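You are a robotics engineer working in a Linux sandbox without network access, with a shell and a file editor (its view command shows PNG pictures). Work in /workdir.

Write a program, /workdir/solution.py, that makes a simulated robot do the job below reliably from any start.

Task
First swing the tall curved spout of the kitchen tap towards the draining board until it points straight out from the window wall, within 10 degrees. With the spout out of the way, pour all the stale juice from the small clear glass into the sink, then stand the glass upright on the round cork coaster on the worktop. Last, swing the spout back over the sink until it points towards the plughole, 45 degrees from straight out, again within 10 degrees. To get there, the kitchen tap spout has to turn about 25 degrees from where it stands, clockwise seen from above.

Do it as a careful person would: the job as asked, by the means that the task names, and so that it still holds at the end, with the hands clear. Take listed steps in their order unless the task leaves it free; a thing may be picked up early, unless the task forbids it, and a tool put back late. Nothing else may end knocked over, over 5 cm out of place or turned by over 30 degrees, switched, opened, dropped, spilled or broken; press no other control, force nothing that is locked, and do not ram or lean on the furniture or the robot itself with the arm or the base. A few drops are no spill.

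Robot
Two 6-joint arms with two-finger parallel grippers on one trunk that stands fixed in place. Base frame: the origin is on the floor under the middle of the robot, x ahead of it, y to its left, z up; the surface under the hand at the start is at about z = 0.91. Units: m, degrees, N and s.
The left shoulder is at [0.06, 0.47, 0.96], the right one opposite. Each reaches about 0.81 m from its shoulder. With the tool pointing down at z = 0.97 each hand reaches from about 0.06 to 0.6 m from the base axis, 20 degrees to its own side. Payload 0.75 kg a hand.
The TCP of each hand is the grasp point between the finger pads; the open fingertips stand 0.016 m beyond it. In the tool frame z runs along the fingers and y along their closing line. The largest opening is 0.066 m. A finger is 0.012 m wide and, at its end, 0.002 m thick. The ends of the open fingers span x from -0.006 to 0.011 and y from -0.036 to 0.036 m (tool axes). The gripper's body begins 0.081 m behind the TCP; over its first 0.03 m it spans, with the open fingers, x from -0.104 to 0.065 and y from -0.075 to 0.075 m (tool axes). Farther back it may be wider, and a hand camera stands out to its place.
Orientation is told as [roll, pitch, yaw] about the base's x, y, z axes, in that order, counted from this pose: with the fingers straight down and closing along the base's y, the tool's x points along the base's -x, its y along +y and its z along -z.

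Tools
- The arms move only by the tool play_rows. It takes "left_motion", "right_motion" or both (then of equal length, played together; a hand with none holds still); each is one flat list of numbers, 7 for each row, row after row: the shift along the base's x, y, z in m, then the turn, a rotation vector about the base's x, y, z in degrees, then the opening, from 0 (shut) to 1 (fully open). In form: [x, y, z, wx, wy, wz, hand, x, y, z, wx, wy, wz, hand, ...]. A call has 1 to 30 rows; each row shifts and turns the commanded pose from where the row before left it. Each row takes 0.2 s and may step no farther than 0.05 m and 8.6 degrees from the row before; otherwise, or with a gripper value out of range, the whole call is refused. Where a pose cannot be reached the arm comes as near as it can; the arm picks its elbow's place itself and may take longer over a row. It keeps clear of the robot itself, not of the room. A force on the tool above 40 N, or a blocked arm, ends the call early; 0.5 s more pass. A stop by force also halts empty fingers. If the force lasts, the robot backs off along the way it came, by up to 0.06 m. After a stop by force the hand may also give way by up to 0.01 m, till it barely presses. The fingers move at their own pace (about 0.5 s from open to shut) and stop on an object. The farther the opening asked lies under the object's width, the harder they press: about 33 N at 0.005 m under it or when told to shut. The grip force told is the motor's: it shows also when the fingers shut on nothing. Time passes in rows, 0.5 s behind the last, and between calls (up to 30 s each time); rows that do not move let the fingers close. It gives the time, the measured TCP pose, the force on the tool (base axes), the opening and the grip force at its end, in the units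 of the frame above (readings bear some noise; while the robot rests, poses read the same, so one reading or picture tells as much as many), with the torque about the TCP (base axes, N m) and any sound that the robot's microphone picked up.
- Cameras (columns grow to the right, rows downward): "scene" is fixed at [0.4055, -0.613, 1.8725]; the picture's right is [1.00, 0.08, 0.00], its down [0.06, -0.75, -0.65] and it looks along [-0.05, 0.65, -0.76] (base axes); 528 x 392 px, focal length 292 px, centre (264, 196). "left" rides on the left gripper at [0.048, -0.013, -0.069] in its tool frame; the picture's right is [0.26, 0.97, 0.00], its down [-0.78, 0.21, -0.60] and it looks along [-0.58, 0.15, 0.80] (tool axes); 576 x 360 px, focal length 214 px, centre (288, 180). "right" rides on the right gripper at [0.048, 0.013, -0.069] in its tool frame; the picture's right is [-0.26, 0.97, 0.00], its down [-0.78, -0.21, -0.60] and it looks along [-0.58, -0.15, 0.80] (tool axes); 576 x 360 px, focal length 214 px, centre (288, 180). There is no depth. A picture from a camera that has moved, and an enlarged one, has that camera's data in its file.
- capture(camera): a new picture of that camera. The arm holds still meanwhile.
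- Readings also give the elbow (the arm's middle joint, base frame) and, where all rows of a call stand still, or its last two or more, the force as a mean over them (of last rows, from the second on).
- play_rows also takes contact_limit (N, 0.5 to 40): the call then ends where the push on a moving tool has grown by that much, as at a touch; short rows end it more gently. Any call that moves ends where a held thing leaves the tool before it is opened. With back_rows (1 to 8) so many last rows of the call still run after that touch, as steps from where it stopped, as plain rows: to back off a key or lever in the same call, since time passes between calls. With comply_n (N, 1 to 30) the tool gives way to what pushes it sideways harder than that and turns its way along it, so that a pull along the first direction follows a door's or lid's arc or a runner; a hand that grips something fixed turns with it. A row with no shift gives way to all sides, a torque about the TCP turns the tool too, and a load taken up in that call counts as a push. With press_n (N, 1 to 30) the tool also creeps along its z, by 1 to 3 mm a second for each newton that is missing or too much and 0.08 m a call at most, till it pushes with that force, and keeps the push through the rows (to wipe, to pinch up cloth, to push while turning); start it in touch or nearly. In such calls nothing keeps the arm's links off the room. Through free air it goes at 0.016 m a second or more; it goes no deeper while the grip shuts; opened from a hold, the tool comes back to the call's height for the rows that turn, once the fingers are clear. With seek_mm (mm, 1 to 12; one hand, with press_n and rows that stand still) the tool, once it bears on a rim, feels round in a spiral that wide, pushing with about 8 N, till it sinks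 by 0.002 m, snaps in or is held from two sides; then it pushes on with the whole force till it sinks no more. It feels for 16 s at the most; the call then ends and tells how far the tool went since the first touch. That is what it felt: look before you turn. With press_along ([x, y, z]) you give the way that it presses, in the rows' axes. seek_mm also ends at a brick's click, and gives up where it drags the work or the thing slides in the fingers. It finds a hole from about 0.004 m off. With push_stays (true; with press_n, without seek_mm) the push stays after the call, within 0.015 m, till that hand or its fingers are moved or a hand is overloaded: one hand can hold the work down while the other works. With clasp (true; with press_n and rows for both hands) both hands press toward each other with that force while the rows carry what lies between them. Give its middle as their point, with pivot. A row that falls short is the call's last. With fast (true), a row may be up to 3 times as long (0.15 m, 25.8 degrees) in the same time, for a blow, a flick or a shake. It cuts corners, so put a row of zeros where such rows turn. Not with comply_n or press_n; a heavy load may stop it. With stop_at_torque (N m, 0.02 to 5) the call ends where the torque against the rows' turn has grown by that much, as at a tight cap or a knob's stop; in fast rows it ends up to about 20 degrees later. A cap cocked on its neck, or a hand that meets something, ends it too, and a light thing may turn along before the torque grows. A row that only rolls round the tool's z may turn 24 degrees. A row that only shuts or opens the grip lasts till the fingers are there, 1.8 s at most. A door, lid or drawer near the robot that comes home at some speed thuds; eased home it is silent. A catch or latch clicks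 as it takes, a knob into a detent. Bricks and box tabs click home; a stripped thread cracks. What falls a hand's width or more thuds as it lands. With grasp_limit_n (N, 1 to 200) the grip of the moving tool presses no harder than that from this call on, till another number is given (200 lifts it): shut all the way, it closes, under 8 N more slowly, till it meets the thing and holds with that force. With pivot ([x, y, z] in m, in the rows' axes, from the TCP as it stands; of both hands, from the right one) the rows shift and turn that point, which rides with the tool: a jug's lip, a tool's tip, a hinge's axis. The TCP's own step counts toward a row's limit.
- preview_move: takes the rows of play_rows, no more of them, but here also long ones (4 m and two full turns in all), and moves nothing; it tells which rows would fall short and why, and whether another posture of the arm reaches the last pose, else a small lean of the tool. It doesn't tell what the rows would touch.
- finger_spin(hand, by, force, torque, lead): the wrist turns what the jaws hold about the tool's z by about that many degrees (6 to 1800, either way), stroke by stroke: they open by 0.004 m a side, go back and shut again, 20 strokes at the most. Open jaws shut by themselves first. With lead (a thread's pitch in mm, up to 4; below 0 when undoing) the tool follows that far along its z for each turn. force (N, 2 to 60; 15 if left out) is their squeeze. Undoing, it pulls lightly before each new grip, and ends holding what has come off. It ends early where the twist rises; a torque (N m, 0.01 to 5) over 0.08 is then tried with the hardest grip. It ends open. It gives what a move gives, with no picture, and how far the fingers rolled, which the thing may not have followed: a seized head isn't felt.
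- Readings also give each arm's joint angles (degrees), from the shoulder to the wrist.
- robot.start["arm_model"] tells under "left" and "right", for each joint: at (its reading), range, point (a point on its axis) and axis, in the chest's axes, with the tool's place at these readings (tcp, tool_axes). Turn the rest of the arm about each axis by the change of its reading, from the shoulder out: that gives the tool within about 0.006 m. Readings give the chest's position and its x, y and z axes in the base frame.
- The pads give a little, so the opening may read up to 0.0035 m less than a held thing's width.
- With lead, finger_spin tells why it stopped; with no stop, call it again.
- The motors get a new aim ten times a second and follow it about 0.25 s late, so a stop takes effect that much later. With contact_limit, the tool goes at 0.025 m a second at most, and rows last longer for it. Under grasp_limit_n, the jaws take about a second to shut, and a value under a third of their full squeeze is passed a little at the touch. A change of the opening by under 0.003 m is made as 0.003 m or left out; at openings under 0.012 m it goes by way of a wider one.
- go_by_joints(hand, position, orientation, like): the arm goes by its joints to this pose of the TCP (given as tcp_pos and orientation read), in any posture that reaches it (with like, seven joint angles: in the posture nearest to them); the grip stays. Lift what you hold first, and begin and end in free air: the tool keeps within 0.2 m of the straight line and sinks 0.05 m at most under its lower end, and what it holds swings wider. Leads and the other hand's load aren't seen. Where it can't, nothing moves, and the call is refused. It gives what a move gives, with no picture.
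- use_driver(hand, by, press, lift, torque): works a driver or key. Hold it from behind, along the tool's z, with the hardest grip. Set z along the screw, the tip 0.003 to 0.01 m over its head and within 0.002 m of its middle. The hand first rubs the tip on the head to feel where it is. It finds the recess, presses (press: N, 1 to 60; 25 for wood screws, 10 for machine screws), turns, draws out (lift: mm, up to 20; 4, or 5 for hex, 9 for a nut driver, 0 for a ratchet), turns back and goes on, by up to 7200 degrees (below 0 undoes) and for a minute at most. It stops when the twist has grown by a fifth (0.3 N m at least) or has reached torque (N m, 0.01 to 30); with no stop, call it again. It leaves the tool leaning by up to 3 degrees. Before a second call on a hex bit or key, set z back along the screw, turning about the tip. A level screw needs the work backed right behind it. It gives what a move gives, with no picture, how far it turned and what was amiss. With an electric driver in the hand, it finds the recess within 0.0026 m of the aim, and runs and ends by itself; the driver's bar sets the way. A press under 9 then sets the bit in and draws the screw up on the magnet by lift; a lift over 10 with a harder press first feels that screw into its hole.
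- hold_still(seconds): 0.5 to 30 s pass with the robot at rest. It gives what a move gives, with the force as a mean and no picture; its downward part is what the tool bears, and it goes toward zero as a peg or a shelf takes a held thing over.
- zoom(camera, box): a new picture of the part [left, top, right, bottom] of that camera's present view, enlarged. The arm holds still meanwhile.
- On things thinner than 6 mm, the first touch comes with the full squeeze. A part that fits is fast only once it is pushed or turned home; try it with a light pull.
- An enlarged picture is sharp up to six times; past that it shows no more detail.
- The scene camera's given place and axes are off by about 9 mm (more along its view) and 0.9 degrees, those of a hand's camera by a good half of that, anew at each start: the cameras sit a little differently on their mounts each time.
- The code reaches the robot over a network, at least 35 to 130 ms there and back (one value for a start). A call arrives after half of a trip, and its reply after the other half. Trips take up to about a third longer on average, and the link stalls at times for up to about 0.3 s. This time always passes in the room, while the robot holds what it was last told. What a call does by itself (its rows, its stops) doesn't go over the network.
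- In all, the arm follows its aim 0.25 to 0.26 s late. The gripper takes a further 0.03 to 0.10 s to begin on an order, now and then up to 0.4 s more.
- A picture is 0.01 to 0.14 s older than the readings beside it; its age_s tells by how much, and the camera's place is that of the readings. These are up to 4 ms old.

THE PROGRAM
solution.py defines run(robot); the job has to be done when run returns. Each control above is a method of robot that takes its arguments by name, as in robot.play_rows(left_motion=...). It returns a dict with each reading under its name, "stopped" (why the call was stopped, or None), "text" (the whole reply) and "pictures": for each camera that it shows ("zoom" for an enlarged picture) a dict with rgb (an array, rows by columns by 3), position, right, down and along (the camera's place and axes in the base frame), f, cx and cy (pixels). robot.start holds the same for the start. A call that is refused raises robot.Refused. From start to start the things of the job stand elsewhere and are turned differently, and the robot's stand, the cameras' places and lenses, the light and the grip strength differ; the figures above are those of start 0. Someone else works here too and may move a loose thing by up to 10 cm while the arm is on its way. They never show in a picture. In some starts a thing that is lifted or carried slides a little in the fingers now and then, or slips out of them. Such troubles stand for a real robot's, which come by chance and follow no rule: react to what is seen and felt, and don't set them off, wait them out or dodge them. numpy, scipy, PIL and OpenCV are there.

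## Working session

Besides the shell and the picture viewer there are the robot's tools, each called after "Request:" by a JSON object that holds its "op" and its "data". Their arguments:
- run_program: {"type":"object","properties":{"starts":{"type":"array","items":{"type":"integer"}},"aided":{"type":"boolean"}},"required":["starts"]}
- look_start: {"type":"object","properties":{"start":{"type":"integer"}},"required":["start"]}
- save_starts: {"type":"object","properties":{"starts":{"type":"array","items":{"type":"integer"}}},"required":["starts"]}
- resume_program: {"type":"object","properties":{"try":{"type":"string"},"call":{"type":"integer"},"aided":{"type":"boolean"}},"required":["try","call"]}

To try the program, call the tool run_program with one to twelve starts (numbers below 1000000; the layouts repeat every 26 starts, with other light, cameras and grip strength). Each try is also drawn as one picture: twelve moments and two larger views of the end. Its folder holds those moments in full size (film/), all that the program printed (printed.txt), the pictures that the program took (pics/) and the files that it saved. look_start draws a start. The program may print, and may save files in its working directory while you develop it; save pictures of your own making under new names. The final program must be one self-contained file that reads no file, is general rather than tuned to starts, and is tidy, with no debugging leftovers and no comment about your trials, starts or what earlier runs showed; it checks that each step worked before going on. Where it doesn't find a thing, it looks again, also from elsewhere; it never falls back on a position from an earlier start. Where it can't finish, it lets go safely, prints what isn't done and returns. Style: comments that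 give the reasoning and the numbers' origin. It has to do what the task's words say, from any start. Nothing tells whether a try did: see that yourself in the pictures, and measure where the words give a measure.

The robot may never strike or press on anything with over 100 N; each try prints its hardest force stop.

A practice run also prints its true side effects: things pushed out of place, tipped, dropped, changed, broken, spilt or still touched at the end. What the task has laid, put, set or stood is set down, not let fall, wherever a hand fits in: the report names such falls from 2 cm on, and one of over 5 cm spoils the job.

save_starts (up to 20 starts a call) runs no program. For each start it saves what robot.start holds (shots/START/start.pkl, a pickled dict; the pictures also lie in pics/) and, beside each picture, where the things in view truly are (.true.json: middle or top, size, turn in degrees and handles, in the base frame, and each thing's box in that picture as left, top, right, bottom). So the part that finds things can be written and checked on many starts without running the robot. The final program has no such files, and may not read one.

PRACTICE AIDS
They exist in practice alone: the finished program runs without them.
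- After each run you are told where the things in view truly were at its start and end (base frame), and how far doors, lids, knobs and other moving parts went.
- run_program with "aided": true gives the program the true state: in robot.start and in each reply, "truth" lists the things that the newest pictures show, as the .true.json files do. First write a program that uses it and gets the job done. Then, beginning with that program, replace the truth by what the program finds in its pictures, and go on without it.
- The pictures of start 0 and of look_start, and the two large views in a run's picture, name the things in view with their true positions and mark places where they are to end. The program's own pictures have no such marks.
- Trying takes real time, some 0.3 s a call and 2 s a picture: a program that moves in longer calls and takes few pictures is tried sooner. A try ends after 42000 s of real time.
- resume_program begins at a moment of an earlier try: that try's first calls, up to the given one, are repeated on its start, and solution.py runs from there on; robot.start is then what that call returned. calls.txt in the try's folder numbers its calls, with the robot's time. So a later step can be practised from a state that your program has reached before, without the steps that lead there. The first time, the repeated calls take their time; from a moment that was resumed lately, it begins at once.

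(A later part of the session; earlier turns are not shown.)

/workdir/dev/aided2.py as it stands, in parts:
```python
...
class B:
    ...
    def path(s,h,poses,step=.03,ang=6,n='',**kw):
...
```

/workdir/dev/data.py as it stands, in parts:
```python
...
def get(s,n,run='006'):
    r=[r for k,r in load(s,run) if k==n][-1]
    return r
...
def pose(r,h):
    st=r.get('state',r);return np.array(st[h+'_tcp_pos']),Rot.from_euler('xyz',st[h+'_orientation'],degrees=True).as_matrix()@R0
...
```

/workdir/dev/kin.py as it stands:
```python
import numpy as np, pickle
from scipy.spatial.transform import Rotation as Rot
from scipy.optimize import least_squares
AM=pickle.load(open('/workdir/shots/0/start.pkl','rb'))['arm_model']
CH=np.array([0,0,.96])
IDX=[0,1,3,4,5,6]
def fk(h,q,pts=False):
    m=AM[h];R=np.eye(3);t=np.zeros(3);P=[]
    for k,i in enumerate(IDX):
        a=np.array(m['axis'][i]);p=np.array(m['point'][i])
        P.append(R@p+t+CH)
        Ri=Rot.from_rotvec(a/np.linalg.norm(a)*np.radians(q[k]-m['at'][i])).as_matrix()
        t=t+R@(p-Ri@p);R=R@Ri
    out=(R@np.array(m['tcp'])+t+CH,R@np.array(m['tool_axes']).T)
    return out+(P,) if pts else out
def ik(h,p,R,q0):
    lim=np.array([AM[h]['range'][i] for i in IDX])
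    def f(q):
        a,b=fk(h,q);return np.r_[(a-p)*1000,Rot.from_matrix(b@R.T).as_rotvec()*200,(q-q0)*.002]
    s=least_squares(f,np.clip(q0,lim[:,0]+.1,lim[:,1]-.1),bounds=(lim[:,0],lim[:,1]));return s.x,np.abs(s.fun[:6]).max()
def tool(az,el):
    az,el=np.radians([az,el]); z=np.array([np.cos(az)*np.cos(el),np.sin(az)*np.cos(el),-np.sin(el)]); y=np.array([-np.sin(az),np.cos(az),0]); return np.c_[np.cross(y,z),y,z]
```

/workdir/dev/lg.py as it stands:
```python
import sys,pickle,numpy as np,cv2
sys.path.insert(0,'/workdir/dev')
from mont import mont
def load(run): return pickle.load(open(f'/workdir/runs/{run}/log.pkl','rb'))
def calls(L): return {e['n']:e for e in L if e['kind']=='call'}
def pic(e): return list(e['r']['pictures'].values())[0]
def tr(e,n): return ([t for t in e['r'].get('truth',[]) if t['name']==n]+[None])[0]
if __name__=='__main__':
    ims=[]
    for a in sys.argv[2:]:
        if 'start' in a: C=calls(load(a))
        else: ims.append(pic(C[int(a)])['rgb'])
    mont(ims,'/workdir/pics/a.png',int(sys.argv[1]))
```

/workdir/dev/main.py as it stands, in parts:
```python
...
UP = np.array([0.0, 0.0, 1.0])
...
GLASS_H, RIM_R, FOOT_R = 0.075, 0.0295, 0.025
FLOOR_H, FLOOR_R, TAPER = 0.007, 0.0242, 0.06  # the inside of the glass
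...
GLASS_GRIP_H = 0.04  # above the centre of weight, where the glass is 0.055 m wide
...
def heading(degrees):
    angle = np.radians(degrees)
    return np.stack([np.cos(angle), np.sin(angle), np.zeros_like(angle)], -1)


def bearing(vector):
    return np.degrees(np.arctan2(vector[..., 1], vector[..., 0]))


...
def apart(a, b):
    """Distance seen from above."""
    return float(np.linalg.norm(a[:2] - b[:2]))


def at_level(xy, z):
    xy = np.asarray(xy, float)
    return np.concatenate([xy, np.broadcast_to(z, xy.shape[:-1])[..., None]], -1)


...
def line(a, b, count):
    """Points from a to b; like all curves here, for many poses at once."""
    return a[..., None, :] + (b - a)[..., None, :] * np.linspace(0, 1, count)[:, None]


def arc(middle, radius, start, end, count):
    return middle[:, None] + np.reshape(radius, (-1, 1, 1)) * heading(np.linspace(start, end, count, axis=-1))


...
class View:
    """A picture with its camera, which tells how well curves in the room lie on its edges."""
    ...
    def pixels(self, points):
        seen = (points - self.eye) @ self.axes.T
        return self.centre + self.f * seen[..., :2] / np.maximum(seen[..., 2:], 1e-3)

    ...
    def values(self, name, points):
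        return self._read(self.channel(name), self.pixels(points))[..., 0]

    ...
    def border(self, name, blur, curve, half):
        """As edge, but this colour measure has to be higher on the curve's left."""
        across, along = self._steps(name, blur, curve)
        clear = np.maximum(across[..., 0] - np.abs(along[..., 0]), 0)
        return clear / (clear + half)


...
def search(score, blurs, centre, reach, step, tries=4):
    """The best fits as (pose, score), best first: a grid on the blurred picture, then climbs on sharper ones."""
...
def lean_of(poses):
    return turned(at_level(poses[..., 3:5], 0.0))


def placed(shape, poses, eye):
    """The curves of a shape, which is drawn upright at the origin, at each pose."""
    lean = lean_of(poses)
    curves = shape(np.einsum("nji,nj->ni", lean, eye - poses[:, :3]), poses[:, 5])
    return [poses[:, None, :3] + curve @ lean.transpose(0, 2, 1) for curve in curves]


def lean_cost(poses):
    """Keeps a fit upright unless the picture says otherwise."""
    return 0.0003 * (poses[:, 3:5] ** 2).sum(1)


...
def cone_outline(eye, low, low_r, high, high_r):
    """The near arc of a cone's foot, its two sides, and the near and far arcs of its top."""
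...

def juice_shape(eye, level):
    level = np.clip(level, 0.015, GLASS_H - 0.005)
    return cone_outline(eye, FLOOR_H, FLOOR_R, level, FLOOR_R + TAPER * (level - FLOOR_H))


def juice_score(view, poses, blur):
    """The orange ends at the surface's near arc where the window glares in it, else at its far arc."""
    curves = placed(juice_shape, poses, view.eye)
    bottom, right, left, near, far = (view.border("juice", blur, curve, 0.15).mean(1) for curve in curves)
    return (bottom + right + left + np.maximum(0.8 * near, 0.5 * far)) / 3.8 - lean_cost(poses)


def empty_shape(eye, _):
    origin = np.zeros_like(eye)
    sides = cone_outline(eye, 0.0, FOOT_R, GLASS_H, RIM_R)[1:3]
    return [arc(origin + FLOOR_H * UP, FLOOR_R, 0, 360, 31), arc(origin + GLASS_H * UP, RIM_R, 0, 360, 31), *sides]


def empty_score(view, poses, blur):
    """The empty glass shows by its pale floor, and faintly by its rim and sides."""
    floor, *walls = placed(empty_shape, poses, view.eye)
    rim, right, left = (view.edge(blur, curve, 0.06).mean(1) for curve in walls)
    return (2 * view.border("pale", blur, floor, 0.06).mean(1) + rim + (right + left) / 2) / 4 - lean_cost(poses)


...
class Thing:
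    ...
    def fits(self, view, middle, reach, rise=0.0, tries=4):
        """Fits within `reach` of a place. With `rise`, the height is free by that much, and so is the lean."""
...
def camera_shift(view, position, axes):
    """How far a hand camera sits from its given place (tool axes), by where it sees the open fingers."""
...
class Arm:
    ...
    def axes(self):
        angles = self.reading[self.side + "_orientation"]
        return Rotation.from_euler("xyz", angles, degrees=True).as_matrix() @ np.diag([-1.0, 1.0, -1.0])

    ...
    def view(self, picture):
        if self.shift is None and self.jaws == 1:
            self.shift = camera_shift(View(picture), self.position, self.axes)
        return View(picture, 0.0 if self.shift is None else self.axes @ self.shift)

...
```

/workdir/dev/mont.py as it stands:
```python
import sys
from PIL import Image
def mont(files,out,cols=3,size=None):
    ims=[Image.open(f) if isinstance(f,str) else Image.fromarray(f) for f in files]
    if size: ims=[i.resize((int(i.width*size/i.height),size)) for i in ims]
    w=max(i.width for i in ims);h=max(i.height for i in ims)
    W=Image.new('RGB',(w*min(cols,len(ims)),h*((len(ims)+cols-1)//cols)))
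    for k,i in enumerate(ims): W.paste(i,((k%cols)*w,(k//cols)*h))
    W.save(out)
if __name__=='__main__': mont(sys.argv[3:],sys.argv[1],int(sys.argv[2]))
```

```bash
cd /workdir && cut -c1-210 runs/007_start1/log.txt | head -150
```

```text
     fit view/camera_shift [-0.0083, 0.0033, 0.0031] 0.55 (0.00) 0.0s
1 capture scene locate_sink/scene_view G[0.32, -0.176, 0.948] tilt0 z0.91 C[0.368, -0.433]
     fit find_sink [0.5444, 0.106, 0.93] 0.60 (0.20) 0.3s
2 capture scene locate/scene_view G[0.32, -0.176, 0.948] tilt0 z0.91 C[0.368, -0.433]
     fit fits [0.3593, -0.4242, 0.916, 0.0, 0.0, 0.04] 0.57 (0.26) 0.2s
3 zoom scene locate/enlarged G[0.32, -0.176, 0.948] tilt0 z0.91 C[0.368, -0.433]
     fit fits [0.3669, -0.4355, 0.901, 0.235, 0.615, 0.04] 0.68 (0.00) 0.4s
4 zoom scene swing_spout/see_spout/enlarged S25.0
     fit see_spout/find_spout [0.7738, 0.3449, 1.1971, 25.5] 0.59 (0.54) 0.5s
5 t5.1 swing_spout/grip_spout l n13 d[142, -219, 62] at[442, 253, 1220] F[-1, 1, 4] o66.0 g0 q[-13, 103, -73, 52]  
6 capture left swing_spout/grip_spout/look S25.0
     fit grip_spout/look/view/camera_shift [0.0053, -0.0022, -0.0029] 0.41 (0.00) 0.0s
     fit grip_spout/sight_spout [0.592, 0.2586, 1.2491, -0.525, 3.7, 26.9] 0.53 (0.44) 1.1s
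7 t7.5 swing_spout/grip_spout l n3 d[70, 4, 0] at[510, 255, 1215] F[-11, 7, -7] o66.0 g0 q[-4, 95, -70, 43]  
8 capture left swing_spout/grip_spout/look S25.0
     fit grip_spout/sight_spout [0.589, 0.2577, 1.2364, 1.125, 0.2625, 25.9] 0.55 (0.41) 0.9s
9 t10.7 swing_spout/grip_spout l n8 d[85, 2, 5] at[596, 257, 1218] F[-14, 8, -7] o66.0 g0 q[9, 78, -64, 37]  
10 t12.3 swing_spout/grip_spout/grip l n3 d[0, 0, 0] at[597, 256, 1218] F[-10, 8, 0] o18.0 g20 q[9, 78, -63, 36]  
11 t15.3 swing_spout l n12 d[-20, 77, 0] at[582, 330, 1218] F[16, -9, 8] o17.4 g20 q[0, 90, -61, 28]  
12 t16.1 swing_spout l n1 d[-5, 4, 1] at[580, 338, 1218] F[29, -9, 14] o17.4 g20 q[-1, 91, -61, 27]  
13 t18.6 swing_spout/leave_spout/grip l n3 d[0, 0, 0] at[580, 338, 1218] F[-2, 1, -2] o65.4 g0 q[-1, 91, -61, 27]  
14 t20.4 swing_spout/leave_spout l n6 d[-120, -2, 0] at[458, 331, 1218] F[11, -4, 6] o65.4 g0 q[-21, 110, -67, 38]  
15 t23.6 swing_spout/leave_spout/park l n13 d[-158, 139, -60] at[294, 473, 1166] F[-8, -2, -12] o65.4 g0 q[-21, 90, 0, 110]  
16 zoom scene swing_spout/see_spout/enlarged S1.6
     fit see_spout/find_spout [0.7574, 0.3392, 1.211, -1.5] 0.46 (0.41) 0.5s
17 t27.5 swing_spout/grip_spout l n13 d[112, -130, 54] at[406, 347, 1222] F[-1, 0, 6] o65.4 g0 q[-31, 117, -66, 44]  
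18 capture left swing_spout/grip_spout/look S1.6
     fit grip_spout/sight_spout [0.555, 0.3406, 1.23, 0.2625, 1.0875, 1.3] 0.60 (0.48) 1.2s
19 t30.0 swing_spout/grip_spout l n3 d[70, -8, -2] at[474, 338, 1213] F[-9, 4, -6] o65.4 g0 q[-19, 110, -67, 35]  
20 capture left swing_spout/grip_spout/look S1.6
     fit grip_spout/sight_spout [0.5512, 0.3424, 1.204, 2.2, 1.0125, 3.6] 0.53 (0.00) 1.0s
21 t33.2 swing_spout/grip_spout l n8 d[90, 4, 7] at[564, 341, 1219] F[-12, 4, -6] o65.4 g0 q[-4, 94, -60, 28]  
22 t34.9 swing_spout/grip_spout/grip l n3 d[0, 0, 0] at[565, 340, 1219] F[-14, 6, -1] o21.4 g20 q[-4, 94, -60, 28]  
23 t36.2 swing_spout l n4 d[0, -20, 0] at[566, 324, 1220] F[-9, 8, 0] o20.8 g19 q[-3, 92, -63, 30]  
24 t37.1 swing_spout l n1 d[-1, -4, 0] at[566, 323, 1220] F[-4, 10, 0] o20.8 g20 q[-2, 92, -63, 30]  
25 t39.3 swing_spout/leave_spout/grip l n3 d[0, 0, 0] at[566, 323, 1220] F[-2, 2, -2] o66.0 g0 q[-2, 92, -63, 30]  
26 t41.1 swing_spout/leave_spout l n6 d[-120, -2, 0] at[451, 312, 1218] F[10, -6, 6] o66.0 g0 q[-20, 110, -69, 42]  
27 t44.3 swing_spout/leave_spout/park l n13 d[-150, 158, -60] at[293, 474, 1165] F[-8, -1, -12] o66.0 g0 q[-21, 90, 0, 110]  
28 zoom scene swing_spout/see_spout/enlarged S5.7
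     fit see_spout/find_spout [0.7819, 0.3445, 1.2062, 2.5] 0.48 (0.48) 0.4s
29 capture scene take_glass/locate/scene_view G[0.32, -0.176, 0.948] tilt0 z0.91 C[0.368, -0.433]
     fit locate/fits [0.3359, -0.2082, 0.91, 0.0, 0.0, 0.01] 0.40 (0.37) 0.2s
30 zoom scene take_glass/locate/enlarged G[0.32, -0.176, 0.948] tilt0 z0.91 C[0.368, -0.433]
     fit locate/fits [0.3172, -0.1799, 0.8989, -1.7, -3.7, 0.0362] 0.41 (0.00) 0.3s
31 t48.2 take_glass/survey_glass r n11 d[-62, 209, -109] at[239, -264, 1049] F[5, 5, 5] o66.0 g0 q[-33, 126, 0, 62]  
32 capture right take_glass/survey_glass/look G[0.32, -0.176, 0.948] tilt0 z0.91 C[0.368, -0.433]
     fit survey_glass/find/fits [0.3311, -0.1606, 0.8975, -2.5, 0.8286, 0.0453] 0.40 (0.40) 0.8s
33 t51.0 take_glass/close_in r n6 d[30, 32, -54] at[267, -230, 1000] F[1, -1, 7] o66.0 g0 q[-29, 138, -2, 32]  
34 capture right take_glass/close_in/look G[0.32, -0.176, 0.948] tilt0 z0.91 C[0.368, -0.433]
     fit close_in/find/fits [0.3171, -0.168, 0.9175, -3.4, -1.4554, 0.0355] 0.47 (0.00) 0.4s
35 t52.7 take_glass/close_in r n2 d[-2, 3, -24] at[264, -227, 975] F[0, -3, 8] o66.0 g0 q[-29, 146, 0, 18]  
36 capture right take_glass/close_in/look G[0.32, -0.176, 0.948] tilt0 z0.91 C[0.368, -0.433]
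     fit close_in/find/fits [0.3146, -0.1663, 0.918, -2.3, -4.5, 0.0218] 0.48 (0.00) 0.3s
37 t54.4 take_glass/close_in r n3 d[19, 27, -12] at[281, -202, 956] F[-6, -10, 0] o66.0 g0 q[-19, 142, -1, 13]  
38 t55.2 take_glass/close_in r n1 d[2, 3, 7] at[283, -197, 962] F[-6, -5, -1] o66.0 g0 q[-19, 141, 1, 13]  
39 capture right take_glass/close_in/look G[0.32, -0.176, 0.948] tilt0 z0.91 C[0.368, -0.433]
     fit close_in/find/fits [0.3147, -0.1674, 0.9168, -3.1, -3.7, 0.0226] 0.47 (0.00) 0.3s
40 t56.6 take_glass/close_in r n2 d[15, 15, -5] at[297, -184, 958] F[-8, -9, 0] o66.0 g0 q[-15, 139, 3, 11]  
41 t57.4 take_glass/close_in r n1 d[1, 2, -1] at[300, -184, 957] F[-6, -9, 1] o66.0 g0 q[-14, 138, -2, 11]  
42 t58.2 take_glass/close_in r n1 d[-1, 2, 0] at[299, -182, 957] F[-7, -8, 2] o66.0 g0 q[-14, 138, 1, 11]  
43 capture right take_glass/close_in/look G[0.32, -0.176, 0.948] tilt0 z0.91 C[0.368, -0.433]
     fit close_in/find/fits [0.3141, -0.1691, 0.9153, -4.9, -1.28, 0.0362] 0.48 (0.00) 0.3s
44 t60.0 take_glass/close_in r n4 d[17, 19, -2] at[315, -163, 955] F[-9, -9, 1] o66.0 g0 q[-9, 134, 2, 11]  
45 t61.4 take_glass/lift/grip r n3 d[0, 0, 0] at[316, -162, 955] F[-7, -7, 2] o53.3 g20 q[-9, 134, 2, 11]  
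46 t63.0 take_glass/lift r n5 d[0, 0, 32] at[316, -161, 971] F[2, 3, -13] o53.3 g20 q[-10, 130, 0, 17]  
47 t64.0 take_glass/lift r n2 d[-1, -1, 16] at[316, -162, 988] F[4, 4, -13] o53.3 g20 q[-13, 130, 0, 18]  
48 t67.1 pour r n12 d[143, 188, -1] at[460, 25, 994] F[-12, -18, -5] o53.3 g20 q[29, 73, 0, 32]  
49 t73.7 pour/tip r n30 d[5, 27, 46] at[466, 58, 1012] F[18, 19, -4] o53.0 g20 q[33, 71, 55, 29]  
50 t78.1 pour/tip r n19 d[14, -23, 55] at[482, 36, 1085] F[9, 9, 0] o53.0 g20 q[32, 82, 130, 44]  
51 t81.1 pour r n12 d[0, 0, 0] at[482, 36, 1085] F[7, 7, -1] o53.0 g20 q[32, 82, 130, 44]  
52 t86.5 pour/tip r n24 d[-23, -9, -98] at[458, 24, 974] F[18, 20, -1] o53.0 g20 q[32, 68, 0, 40]  
53 capture right pour/juice_is_left/look G[0.461, 0.01, 0.969] tilt7 z0.926 C[0.368, -0.433]
54 t92.0 stand_on_coaster/sight_coaster r n24 d[-224, -401, 13] at[236, -376, 1020] F[9, 6, 4] o51.8 g20 q[-66, 152, 1, 45]  
55 t93.0 stand_on_coaster/sight_coaster r n2 d[-2, -1, -33] at[232, -379, 993] F[-8, -7, 5] o51.2 g19 q[-66, 157, -1, 43]  
56 capture right stand_on_coaster/sight_coaster/look G[0.225, -0.382, 0.987] tilt6 z0.945 C[0.368, -0.433]
     fit sight_coaster/fits [0.3746, -0.4285, 0.9334, -4.6, -3.0, 0.04] 0.39 (0.00) 0.8s
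57 t96.4 stand_on_coaster r n9 d[123, -52, -6] at[351, -429, 980] F[-12, -1, -3] o51.2 g18 q[-34, 147, 0, 24]  
58 t97.2 stand_on_coaster r n1 d[4, -2, -2] at[358, -432, 983] F[-4, 1, 5] o51.2 g18 q[-34, 147, 0, 21]  
59 t98.0 stand_on_coaster r n1 d[-3, 1, -5] at[355, -432, 977] F[3, -1, 5] o50.8 g18 q[-34, 148, -1, 20]  
60 capture right stand_on_coaster/look G[0.349, -0.436, 0.97] tilt6 z0.929 C[0.368, -0.433]
     fit find/fits [0.3688, -0.4346, 0.9205, 0.215, 2.8, 0.04] 0.14 (0.08) 0.3s
61 t99.2 stand_on_coaster r n1 d[0, 1, 10] at[353, -431, 979] F[1, -1, -11] o50.8 g17 q[-34, 147, 0, 23]  
62 t101.0 stand_on_coaster/sight_coaster r n6 d[-103, 53, 8] at[254, -380, 993] F[12, 5, 2] o50.8 g18 q[-60, 156, 3, 38]  
63 capture right stand_on_coaster/sight_coaster/look G[0.247, -0.383, 0.988] tilt6 z0.946 C[0.368, -0.433]
     fit sight_coaster/fits [0.3758, -0.4304, 0.9314, -4.5, -4.9, 0.04] 0.43 (0.25) 1.0s
64 t103.8 stand_on_coaster r n6 d[102, -53, -6] at[348, -430, 985] F[-11, 0, -3] o50.8 g17 q[-36, 148, 0, 24]  
65 t104.8 stand_on_coaster r n2 d[8, -3, -7] at[357, -433, 979] F[-10, -2, -3] o50.8 g17 q[-33, 148, 0, 21]  
66 capture right stand_on_coaster/look G[0.351, -0.437, 0.972] tilt6 z0.931 C[0.368, -0.433]
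     fit find/fits [0.3704, -0.4363, 0.9205, 0.845, -1.36, 0.04] 0.13 (0.11) 0.3s
67 t106.0 stand_on_coaster r n1 d[-1, 1, 8] at[357, -434, 980] F[4, 0, -12] o50.8 g18 q[-33, 147, -1, 22]  
68 t107.8 stand_on_coaster/sight_coaster r n6 d[-106, 55, 7] at[256, -379, 996] F[12, 4, 3] o50.5 g16 q[-59, 155, 1, 38]  
69 capture right stand_on_coaster/sight_coaster/look G[0.248, -0.383, 0.99] tilt7 z0.948 C[0.368, -0.433]
     fit sight_coaster/fits [0.3712, -0.4278, 0.9328, -6.0, -3.8, 0.04] 0.41 (0.26) 1.1s
70 t110.8 stand_on_coaster r n6 d[95, -52, -9] at[346, -428, 985] F[-12, 1, -4] o50.5 g17 q[-37, 148, 0, 23]  
71 t111.6 stand_on_coaster r n1 d[6, -2, -7] at[353, -431, 979] F[-9, 0, 1] o50.5 g17 q[-34, 148, 1, 21]  
72 capture right stand_on_coaster/look G[0.345, -0.435, 0.972] tilt6 z0.93 C[0.368, -0.433]
     fit find/fits [0.3686, -0.4349, 0.9225, -3.2, -0.295, 0.04] 0.14 (0.10) 0.4s
73 t112.8 stand_on_coaster r n1 d[-2, 1, 8] at[352, -432, 980] F[4, -2, -12] o50.5 g17 q[-34, 147, 0, 23]  
74 t114.7 stand_on_coaster/sight_coaster r n6 d[-106, 54, 8] at[251, -376, 996] F[11, 5, 2] o50.5 g17 q[-60, 155, -1, 38]  
75 t115.5 stand_on_coaster/sight_coaster r n1 d[-5, -2, -9] at[245, -378, 987] F[12, 4, 2] o50.5 g17 q[-61, 157, -1, 39]  
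76 capture right stand_on_coaster/sight_coaster/look G[0.237, -0.382, 0.981] tilt6 z0.939 C[0.368, -0.433]
     fit sight_coaster/fits [0.3739, -0.4273, 0.9322, -4.7, -4.0, 0.04] 0.40 (0.00) 1.1s
77 t119.3 stand_on_coaster r n9 d[109, -52, 0] at[350, -432, 984] F[-11, -3, -4] o50.5 g17 q[-36, 148, 1, 23]  
78 t120.1 stand_on_coaster r n1 d[4, 2, -6] at[356, -430, 981] F[-6, -3, 2] o50.5 g17 q[-34, 148, 0, 21]  
79 capture right stand_on_coaster/look G[0.348, -0.434, 0.975] tilt6 z0.933 C[0.368, -0.433]
     fit find/fits [0.3776, -0.4408, 0.9152, 0.725, -4.3, 0.04] 0.13 (0.12) 0.3s
80 t121.4 stand_on_coaster r n1 d[-2, 0, 6] at[354, -430, 979] F[1, 0, -10] o50.5 g17 q[-34, 147, -1, 22]  
81 t122.2 let_go r n1 d[0, 0, 28] at[355, -429, 1004] F[4, 4, -12] o50.5 g17 q[-36, 144, 1, 28]  
82 t125.8 let_go r n15 d[-39, 267, -17] at[315, -167, 994] F[-6, -9, -2] o50.5 g17 q[-14, 130, 0, 18]  
83 t127.0 let_go r n3 d[1, 5, -27] at[318, -160, 974] F[0, 1, 7] o50.5 g17 q[-11, 131, 2, 14]  
84 t127.8 let_go r n1 d[-2, -3, -7] at[317, -162, 967] F[0, -2, 5] o50.5 g17 q[-10, 132, 0, 13]  
85 t128.8 let_go/lower r n2 d[-1, 0, -4] at[315, -163, 962] F[1, 0, 7] o50.5 g17 q[-10, 133, -1, 12]  
86 t129.8 let_go/lower r n2 d[1, 1, -4] at[316, -163, 958] F[0, 0, 6] o50.5 g17 q[-10, 133, -1, 12]  
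87 t130.8 let_go/lower r n2 d[0, 1, -4] at[315, -162, 956] F[-1, 1, 8] o50.5 g18 q[-9, 133, -2, 11]  
88 t131.8 let_go/lower r n2 d[1, -1, -4] at[316, -161, 955] F[-2, 1, 11] o50.5 g17 q[-9, 134, -1, 10]  
89 t132.8 let_go/lower r n2 d[0, 0, -4] at[317, -159, 955] F[-2, 0, 14] o50.2 g17 q[-9, 134, -2, 9]  
90 t134.2 let_go/grip r n3 d[0, 0, 0] at[316, -160, 948] F[1, 0, 4] o66.0 g0 q[-8, 134, -1, 8]  
91 t135.8 let_go/withdraw r n5 d[-32, -39, 20] at[285, -198, 959] F[8, 11, -3] o66.0 g0 q[-18, 141, 1, 14]  
92 t137.2 let_go/withdraw r n4 d[0, 0, 91] at[284, -200, 1050] F[-2, -6, -7] o66.0 g0 q[-20, 118, 0, 52]  
93 t139.9 let_go/park r n10 d[17, -270, 109] at[300, -468, 1163] F[-10, 1, -11] o66.0 g0 q[-19, 90, 0, 109]  
94 t140.7 let_go/park l n1 d[7, -4, -7] at[299, 471, 1161] F[0, 1, 8] o66.0 g0 q[-19, 90, 0, 109]  
```

```bash
cd /workdir && python dev/lg.py 2 007_start1 43 53 56 60 && cat dev/data.py && python - <<'E'
import sys; sys.path.insert(0,'dev')
import pickle,numpy as np
for s in [0,1,3,4,5,6,7,8,10,11,15,16]:
    L=pickle.load(open(f'runs/006_start{s}/log.pkl','rb'))
    out=[]
    for e in L:
        r=e.get('r') if isinstance(e,dict) else None
        if r and 'right_opening' in r and r['right_opening']<0.062: out.append(f"{r['right_opening']*1000:.1f}/{r['right_grasp_force']:.0f}")
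    print(s,out[:2],out[len(out)//2],out[-2:],len(out))
E
```

```text
import pickle,glob,numpy as np,sys
from scipy.spatial.transform import Rotation as Rot
sys.path.insert(0,'/workdir/dev')
from mont import mont
R0=np.diag([-1.,1,-1])
S=(0,1,3,4,5,6,7,8,10,11,15,16)
_c={}
def load(s,run='006'):
    if (s,run) not in _c:
        _c.clear();_c[s,run]=pickle.load(open(f'/workdir/runs/{run}_start{s}/log.pkl','rb'))
    return _c[s,run]
def get(s,n,run='006'):
    r=[r for k,r in load(s,run) if k==n][-1]
    return r
def pic(r): return list(r['pictures'].values())[0]
def truth(r,n): return ([t for t in r['truth'] if t['name']==n]+[None])[0]
def pose(r,h):
    st=r.get('state',r);return np.array(st[h+'_tcp_pos']),Rot.from_euler('xyz',st[h+'_orientation'],degrees=True).as_matrix()@R0
def proj(p,X):
    d=np.asarray(X)-p['position'];z=d@p['along'];return np.stack([p['cx']+p['f']*(d@p['right'])/z,p['cy']+p['f']*(d@p['down'])/z],-1)Traceback (most recent call last):
  File "<stdin>", line 9, in <module>
IndexError: list index out of range
```

View /workdir/pics/a.png

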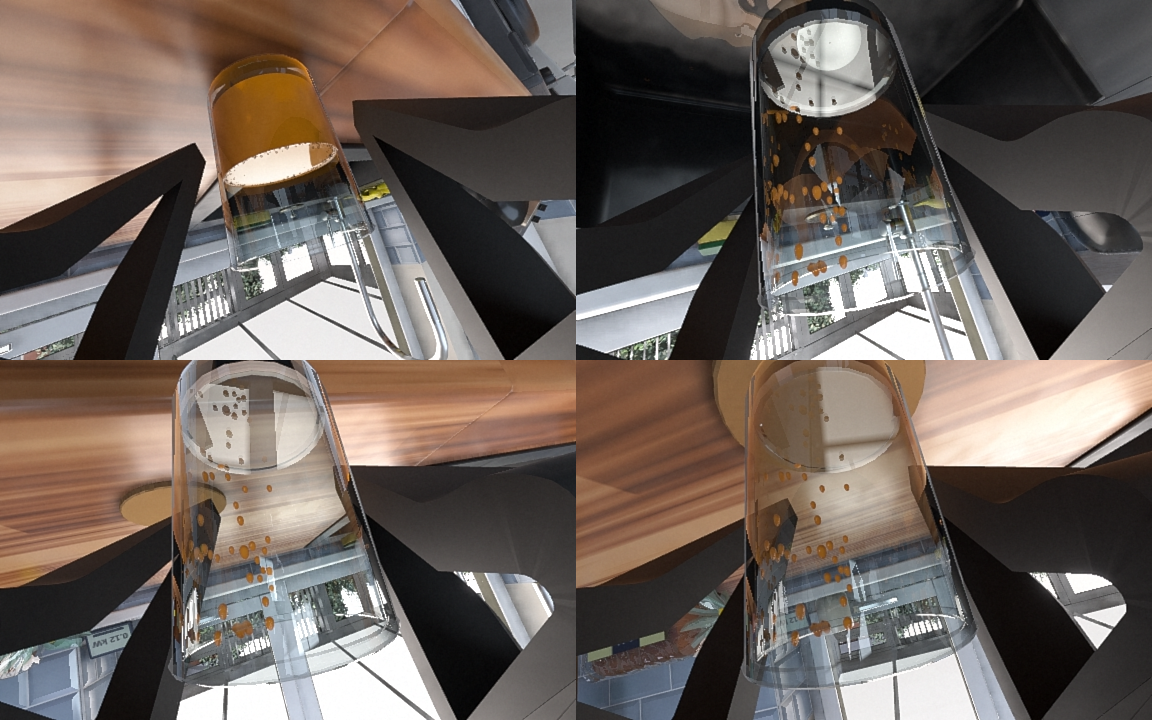

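```bash
cd /workdir && cat > dev/t16.py <<'E'
import sys; sys.path.insert(0,'/workdir/dev')
from main import *
import lg, data
def held(view, position, axes):
    across=axes[:,1]; ahead=np.cross(across,UP)
    def pose_of(slides):
        grip = position + slides[:, :1] * ahead + slides[:, 1:2] * UP+ slides[:,3:4]*across
        poses = np.column_stack([grip, slides[:, 2:3] * across[:2], np.full(len(slides), 0.04)])
        poses[:, :3] -= GLASS_GRIP_H * lean_of(poses)[..., 2]
        return poses
    def score(slides, blur):
        poses = pose_of(slides)
        return empty_score(view, poses, blur) + 0.8 * lean_cost(poses)
    f=search(score, (4, 2, 1.2), (0, 0, 0,0), (0.03, 0.02, 24,0), (0.002, 0.002, 4,0.002), 5)
    return [(np.round(p*[1000,1000,1,1000],1).tolist(),round(v,2)) for p,v in f[:2]]
C=lg.calls(lg.load('007_start1'))
sh=np.array([-0.0083, 0.0033, 0.0031])
for n in (53,56,60,66,79):
    pos,ax=data.pose(C[n-1]['r'],'right')
    print(n,held(View(lg.pic(C[n]),ax@sh),pos,ax))
for s in data.S:
    L=data.load(s)
    st=[r for k,r in L if k=='start']
    r0=data.get(s,'g1'); pos,ax=data.pose(r0,'right'); sh=camera_shift(View(data.pic(r0)),pos,ax)
    if sh is None: sh=np.zeros(3)
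    for n in ('e0','c3'):
        r=data.get(s,n); pos,ax=data.pose(r,'right'); stt=r.get('state',r)
        print(s,n,np.round(sh*1000),stt['right_opening'],stt['right_grasp_force'],held(View(data.pic(r),ax@sh),pos,ax))
E
python dev/t16.py
```

```text
53 [([-8.6, 5.2, 3.6, 1.1], 0.42), ([-3.2, 3.7, 7.4, -0.2], 0.38)]
56 [([-10.5, 0.8, -5.8, 1.5], 0.42), ([-10.5, 0.8, -5.8, 1.5], 0.42)]
60 [([-9.5, 1.3, -5.1, 1.0], 0.5), ([-4.6, -6.6, -12.8, 1.5], 0.35)]
66 [([-8.9, 0.7, -5.6, 0.5], 0.51), ([-1.4, 2.3, 3.2, 0.6], 0.38)]
79 [([-7.3, 2.2, -2.7, 0.1], 0.45), ([15.6, -10.1, -2.6, 1.0], 0.34)]
0 e0 [0. 0. 0.] 0.0523 32.9 [([-2.1, -5.5, 11.4, -4.5], 0.41), ([4.6, -5.5, 15.4, -2.3], 0.34)]
0 c3 [0. 0. 0.] 0.066 0.1 [([-17.3, -16.5, 0.0, -1.2], 0.34), ([6.9, -22.3, 14.8, -1.2], 0.31)]
1 e0 [-10.   0.   9.] 0.0542 17.2 [([14.3, -6.6, -14.1, -3.1], 0.4), ([14.1, 0.0, -4.0, -2.6], 0.38)]
1 c3 [-10.   0.   9.] 0.066 0.0 [([11.1, -15.9, -5.0, -2.8], 0.35), ([20.1, -21.0, -0.1, -0.9], 0.31)]
3 e0 [0. 0. 0.] 0.0523 24.3 [([9.6, 2.4, 11.2, 0.5], 0.43), ([-0.6, 2.7, 2.5, -0.4], 0.42)]
3 c3 [0. 0. 0.] 0.066 0.1 [([3.0, -19.9, 0.3, -1.4], 0.48), ([3.0, -19.8, 0.3, -1.4], 0.48)]
4 e0 [0. 0. 0.] 0.0513 32.2 [([-5.7, -4.4, 2.0, 3.4], 0.42), ([3.0, -19.2, -12.8, 0.8], 0.35)]
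4 c3 [0. 0. 0.] 0.066 0.0 [([8.6, 11.2, -3.4, -1.7], 0.29), ([0.7, 0.4, -16.4, -0.1], 0.27)]
5 e0 [0. 0. 0.] 0.0514 32.6 [([-7.3, 0.4, 3.1, 2.8], 0.46), ([14.5, -11.7, -1.0, -0.8], 0.36)]
5 c3 [0. 0. 0.] 0.066 0.0 [([2.1, -23.3, 7.1, 2.8], 0.38), ([-11.8, -17.0, 4.4, 2.1], 0.33)]
6 e0 [0. 0. 0.] 0.0528 32.4 [([7.4, -4.8, 8.2, 0.8], 0.49), ([7.4, -4.8, 8.2, 0.8], 0.49)]
6 c3 [0. 0. 0.] 0.0658 0.0 [([3.4, -23.7, 0.2, 0.8], 0.52), ([3.4, -23.7, 0.2, 0.8], 0.52)]
7 e0 [0. 0. 0.] 0.055 32.6 [([0.4, -6.2, 0.8, 0.1], 0.47), ([4.9, -5.9, 4.7, 0.6], 0.41)]
7 c3 [0. 0. 0.] 0.066 0.1 [([-0.5, -23.1, 1.6, -1.3], 0.55), ([-0.5, -23.1, 1.6, -1.3], 0.55)]
8 e0 [0. 0. 0.] 0.0517 32.4 [([-1.1, 9.8, 2.1, 0.1], 0.39), ([-6.7, 9.8, 1.8, -0.0], 0.39)]
8 c3 [0. 0. 0.] 0.0658 0.0 [([-5.4, -12.2, -2.5, 1.9], 0.5), ([-3.6, -13.3, -1.5, 2.0], 0.5)]
10 e0 [0. 0. 0.] 0.053 27.4 [([12.8, -1.0, -5.8, 4.0], 0.34), ([8.3, 0.3, -7.1, 2.4], 0.32)]
10 c3 [0. 0. 0.] 0.0659 0.0 [([27.6, -21.7, -1.2, -2.7], 0.44), ([18.3, -22.7, -10.1, -1.3], 0.42)]
11 e0 [0. 0. 0.] 0.0517 26.9 [([-7.9, -0.1, 0.8, -3.1], 0.49), ([-7.9, -0.1, 0.8, -3.1], 0.49)]
11 c3 [0. 0. 0.] 0.0658 0.1 [([-4.9, -22.0, 0.0, -2.8], 0.51), ([-7.8, -18.9, 2.0, -2.0], 0.4)]
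15 e0 [0. 0. 0.] 0.0535 22.7 [([-1.2, -2.9, -2.2, -2.4], 0.43), ([-4.2, 1.5, 3.1, -2.0], 0.4)]
15 c3 [0. 0. 0.] 0.066 0.1 [([-4.4, -22.7, 1.6, 0.2], 0.38), ([-7.6, -21.0, 1.8, 0.3], 0.35)]
16 e0 [0. 0. 0.] 0.0552 23.2 [([3.5, -8.9, 0.4, 0.8], 0.41), ([15.4, -7.8, 12.0, 1.0], 0.39)]
16 c3 [0. 0. 0.] 0.066 0.1 [([7.4, -21.4, -0.8, 0.2], 0.43), ([8.8, -6.0, -7.9, -1.8], 0.39)]
```

```bash
cd /workdir && cat dev/t15.py && ls dev && python - <<'E'
import sys; sys.path.insert(0,'dev')
import data
L=data.load(3)
print([k for k,r in L])
E
```

```text
import sys,time,json;sys.path.insert(0,'dev')
from data import *
from main import *
import kin
np.set_printoptions(suppress=True,linewidth=200,precision=1)
for s in range(40):
    st=pickle.load(open(f'shots/{s}/start.pkl','rb'));v=View(st['pictures']['scene'])
    T={t['name']:t for f in glob.glob(f'shots/{s}/pics/*.true.json') for t in (lambda j:j if isinstance(j,list) else j['things'])(json.load(open(f)))}
    out=[];t=time.time()
    k=find_sink(v);out.append(f'{(k[0][:2]-(.56,.098))*1000}')
    for th,n in ((COASTER,'coaster'),(FULL_GLASS,'small glass')):
        f=th.fits(v,at_level((.48,-.32),th.level),(.25,.45),tries=6)
        sec=max([x[1] for x in f if apart(x[0],f[0][0])>.04]+[0])
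        out.append(f"{(f[0][0][:2]-T[n]['centre'][:2])*1000} {f[0][1]:.2f} {sec:.2f}")
    sp=find_spout(v,k[0]+(.212,.247,0));out.append(f'{None if sp is None else round(sp[1]-k[1],1)}')
    print(s,' | '.join(out),round(time.time()-t,1))
aided1.py
aided2.py
data.py
kin.py
lg.py
main.py
mont.py
show.py
t1.py
t10.py
t11.py
t12.py
t13.py
t14.py
t15.py
t16.py
t2.py
t3.py
t4.py
t5.py
t6.py
t7.py
t8.py
t9.py
vis.py
wrap.py
['start', 'z_tap', 'z_sink', 'z_glass', 'z_coaster', 'zf_open', 'zf_left', 't1far', 't1pre', 't1at', 't1grip', 't1swung', 't1off', 't1z_tap', 's1', 'g1', 'g2', 'g3', 'g4', 'g5', 'g6', 'p0', 'p40', 'p80', 'p120', 'e0', 's2', 'c0', 'c1', 'c2', 'c3', 'c4', 'c5', 'end', 't2far', 't2pre', 't2at', 't2grip', 't2swung', 't2off', 't2z_tap']
```

```bash
cd /workdir && python - <<'E'
import re
s=open('dev/main.py').read()
old=s[s.index("def juice_shape"):s.index("def empty_shape")]
new='''def juice_shape(eye, level):
    """The juice's outline, and a line across its middle."""
    level = np.clip(level, 0.022, GLASS_H - 0.005)
    middle, side = np.multiply.outer((FLOOR_H + level) / 2, UP), 0.7 * FLOOR_R * heading(bearing(eye) + 90)
    return [*cone_outline(eye, FLOOR_H, FLOOR_R, level, FLOOR_R + TAPER * (level - FLOOR_H)),
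            line(middle - side, middle + side, 7)]


def juice_score(view, poses, blur):
    """The orange ends at the surface's near arc where the window glares in it, else at its far arc."""
    *outline, across = placed(juice_shape, poses, view.eye)
    bottom, right, left, near, far = (view.border("juice", blur, curve, 0.15).mean(1) for curve in outline)
    filled = np.clip((view.values("juice", across).mean(1) - 0.45) / 0.25, 0.5, 1)
    return filled * (bottom + right + left + np.maximum(0.8 * near, 0.5 * far)) / 3.8 - lean_cost(poses)


'''
open('dev/main_b.py','w').write(s.replace(old,new))
E
cat > dev/t17.py <<'E'
import sys,time,json;sys.path.insert(0,'dev')
from data import *
import main as A, main_b as B
np.set_printoptions(suppress=True,linewidth=200,precision=0)
for s in range(40):
    st=pickle.load(open(f'shots/{s}/start.pkl','rb'));out=[]
    T={t['name']:t for f in glob.glob(f'shots/{s}/pics/*.true.json') for t in (lambda j:j if isinstance(j,list) else j['things'])(json.load(open(f)))}
    for M in (A,B):
        v=M.View(st['pictures']['scene']);th=M.FULL_GLASS
        f=th.fits(v,M.at_level((.48,-.32),th.level),(.25,.45),tries=6)
        sec=max([x[1] for x in f if M.apart(x[0],f[0][0])>.02]+[0])
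        out.append(f"{(f[0][0][:2]-T['small glass']['centre'][:2])*1000} l{f[0][0][5]*1000:.0f} {f[0][1]:.2f} {sec:.2f}")
    print(s,' | '.join(out))
E
python dev/t17.py
```

```text
0 [18. 23.] l10 0.40 0.19 | [18. 21.] l22 0.40 0.10
1 [ 16. -32.] l10 0.40 0.37 | [ 13. -28.] l22 0.36 0.36
2 [  5. -10.] l32 0.47 0.23 | [  5. -10.] l32 0.47 0.11
3 [10. -3.] l27 0.44 0.28 | [10. -3.] l27 0.44 0.27
4 [-2.  4.] l41 0.34 0.28 | [-2.  4.] l41 0.34 0.00
5 [-6. 18.] l10 0.33 0.16 | [-2. 12.] l22 0.16 0.08
6 [ 12. -33.] l21 0.45 0.13 | [ 12. -33.] l19 0.45 0.00
7 [-2.  6.] l36 0.38 0.19 | [-2.  6.] l36 0.38 0.14
8 [ 27. -19.] l10 0.47 0.35 | [ 26. -18.] l22 0.43 0.35
9 [-21. -11.] l38 0.50 0.18 | [-21. -11.] l38 0.50 0.09
10 [3. 3.] l10 0.44 0.37 | [3. 2.] l22 0.43 0.34
11 [-15.  -2.] l30 0.43 0.16 | [-15.  -2.] l30 0.43 0.08
12 [ 12. -31.] l21 0.38 0.35 | [ 11. -31.] l21 0.38 0.30
13 [2. 4.] l17 0.46 0.13 | [2. 3.] l22 0.46 0.06
14 [-18.  11.] l10 0.50 0.23 | [-18.  11.] l22 0.47 0.12
15 [  6. -12.] l34 0.43 0.25 | [  6. -12.] l34 0.43 0.13
16 [ 1. -9.] l48 0.36 0.29 | [ 1. -9.] l48 0.36 0.25
17 [ 2. 19.] l30 0.48 0.18 | [ 2. 19.] l30 0.48 0.10
18 [6. 8.] l67 0.35 0.34 | [6. 8.] l67 0.35 0.34
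19 [ -5. -21.] l51 0.34 0.33 | [ -5. -21.] l51 0.34 0.31
20 [  6. -25.] l29 0.38 0.29 | [  6. -25.] l29 0.38 0.27
21 [1. 1.] l10 0.35 0.20 | [2. 5.] l22 0.28 0.10
22 [-28.  24.] l17 0.37 0.35 | [-28.  23.] l22 0.37 0.33
23 [-16.  26.] l33 0.40 0.27 | [-16.  26.] l33 0.40 0.20
24 [ -1. -19.] l33 0.45 0.23 | [ -1. -19.] l33 0.45 0.09
25 [-36.  16.] l46 0.42 0.17 | [-36.  16.] l46 0.42 0.09
26 [-4. 11.] l10 0.25 0.18 | [5. 5.] l22 0.12 0.08
27 [-17.   8.] l27 0.38 0.15 | [-17.   8.] l27 0.38 0.17
28 [-13.  -8.] l52 0.41 0.19 | [-13.  -7.] l51 0.41 0.09
29 [10. -8.] l30 0.43 0.30 | [10. -8.] l30 0.43 0.31
30 [18.  2.] l20 0.38 0.30 | [17.  3.] l19 0.38 0.20
31 [14. -0.] l10 0.39 0.30 | [16. -1.] l43 0.37 0.28
32 [0. 8.] l30 0.49 0.14 | [0. 8.] l30 0.49 0.06
33 [ 3. 11.] l15 0.41 0.21 | [3. 9.] l22 0.41 0.15
34 [ 17. -54.] l10 0.39 0.33 | [ 14. -49.] l22 0.37 0.33
35 [  4. -16.] l32 0.47 0.11 | [  4. -16.] l32 0.47 0.05
36 [-23.  -1.] l28 0.39 0.38 | [-23.  -1.] l28 0.39 0.35
37 [18. 38.] l10 0.41 0.36 | [18. 36.] l22 0.39 0.36
38 [ 16. -19.] l36 0.45 0.18 | [ 16. -19.] l36 0.45 0.09
39 [ 11. -18.] l35 0.45 0.07 | [ 11. -18.] l35 0.45 0.03
```

```bash
cd /workdir && cat > dev/t18.py <<'E'
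import sys,time,json;sys.path.insert(0,'dev')
from data import *
import main as M,cv2
ims=[]
for s in (1,5,21,26,34,37,18,8,10,22):
    st=pickle.load(open(f'shots/{s}/start.pkl','rb'))
    T={t['name']:t for f in glob.glob(f'shots/{s}/pics/*.true.json') for t in (lambda j:j if isinstance(j,list) else j['things'])(json.load(open(f)))}
    v=M.View(st['pictures']['scene']);u=v.pixels(np.array(T['small glass']['centre'])).astype(int)
    ims.append(cv2.resize(st['pictures']['scene']['rgb'][u[1]-28:u[1]+28,u[0]-28:u[0]+28],None,fx=4,fy=4,interpolation=cv2.INTER_CUBIC))
mont(ims,'pics/a.png',5)
E
python dev/t18.py
```

```text
(no output)
```

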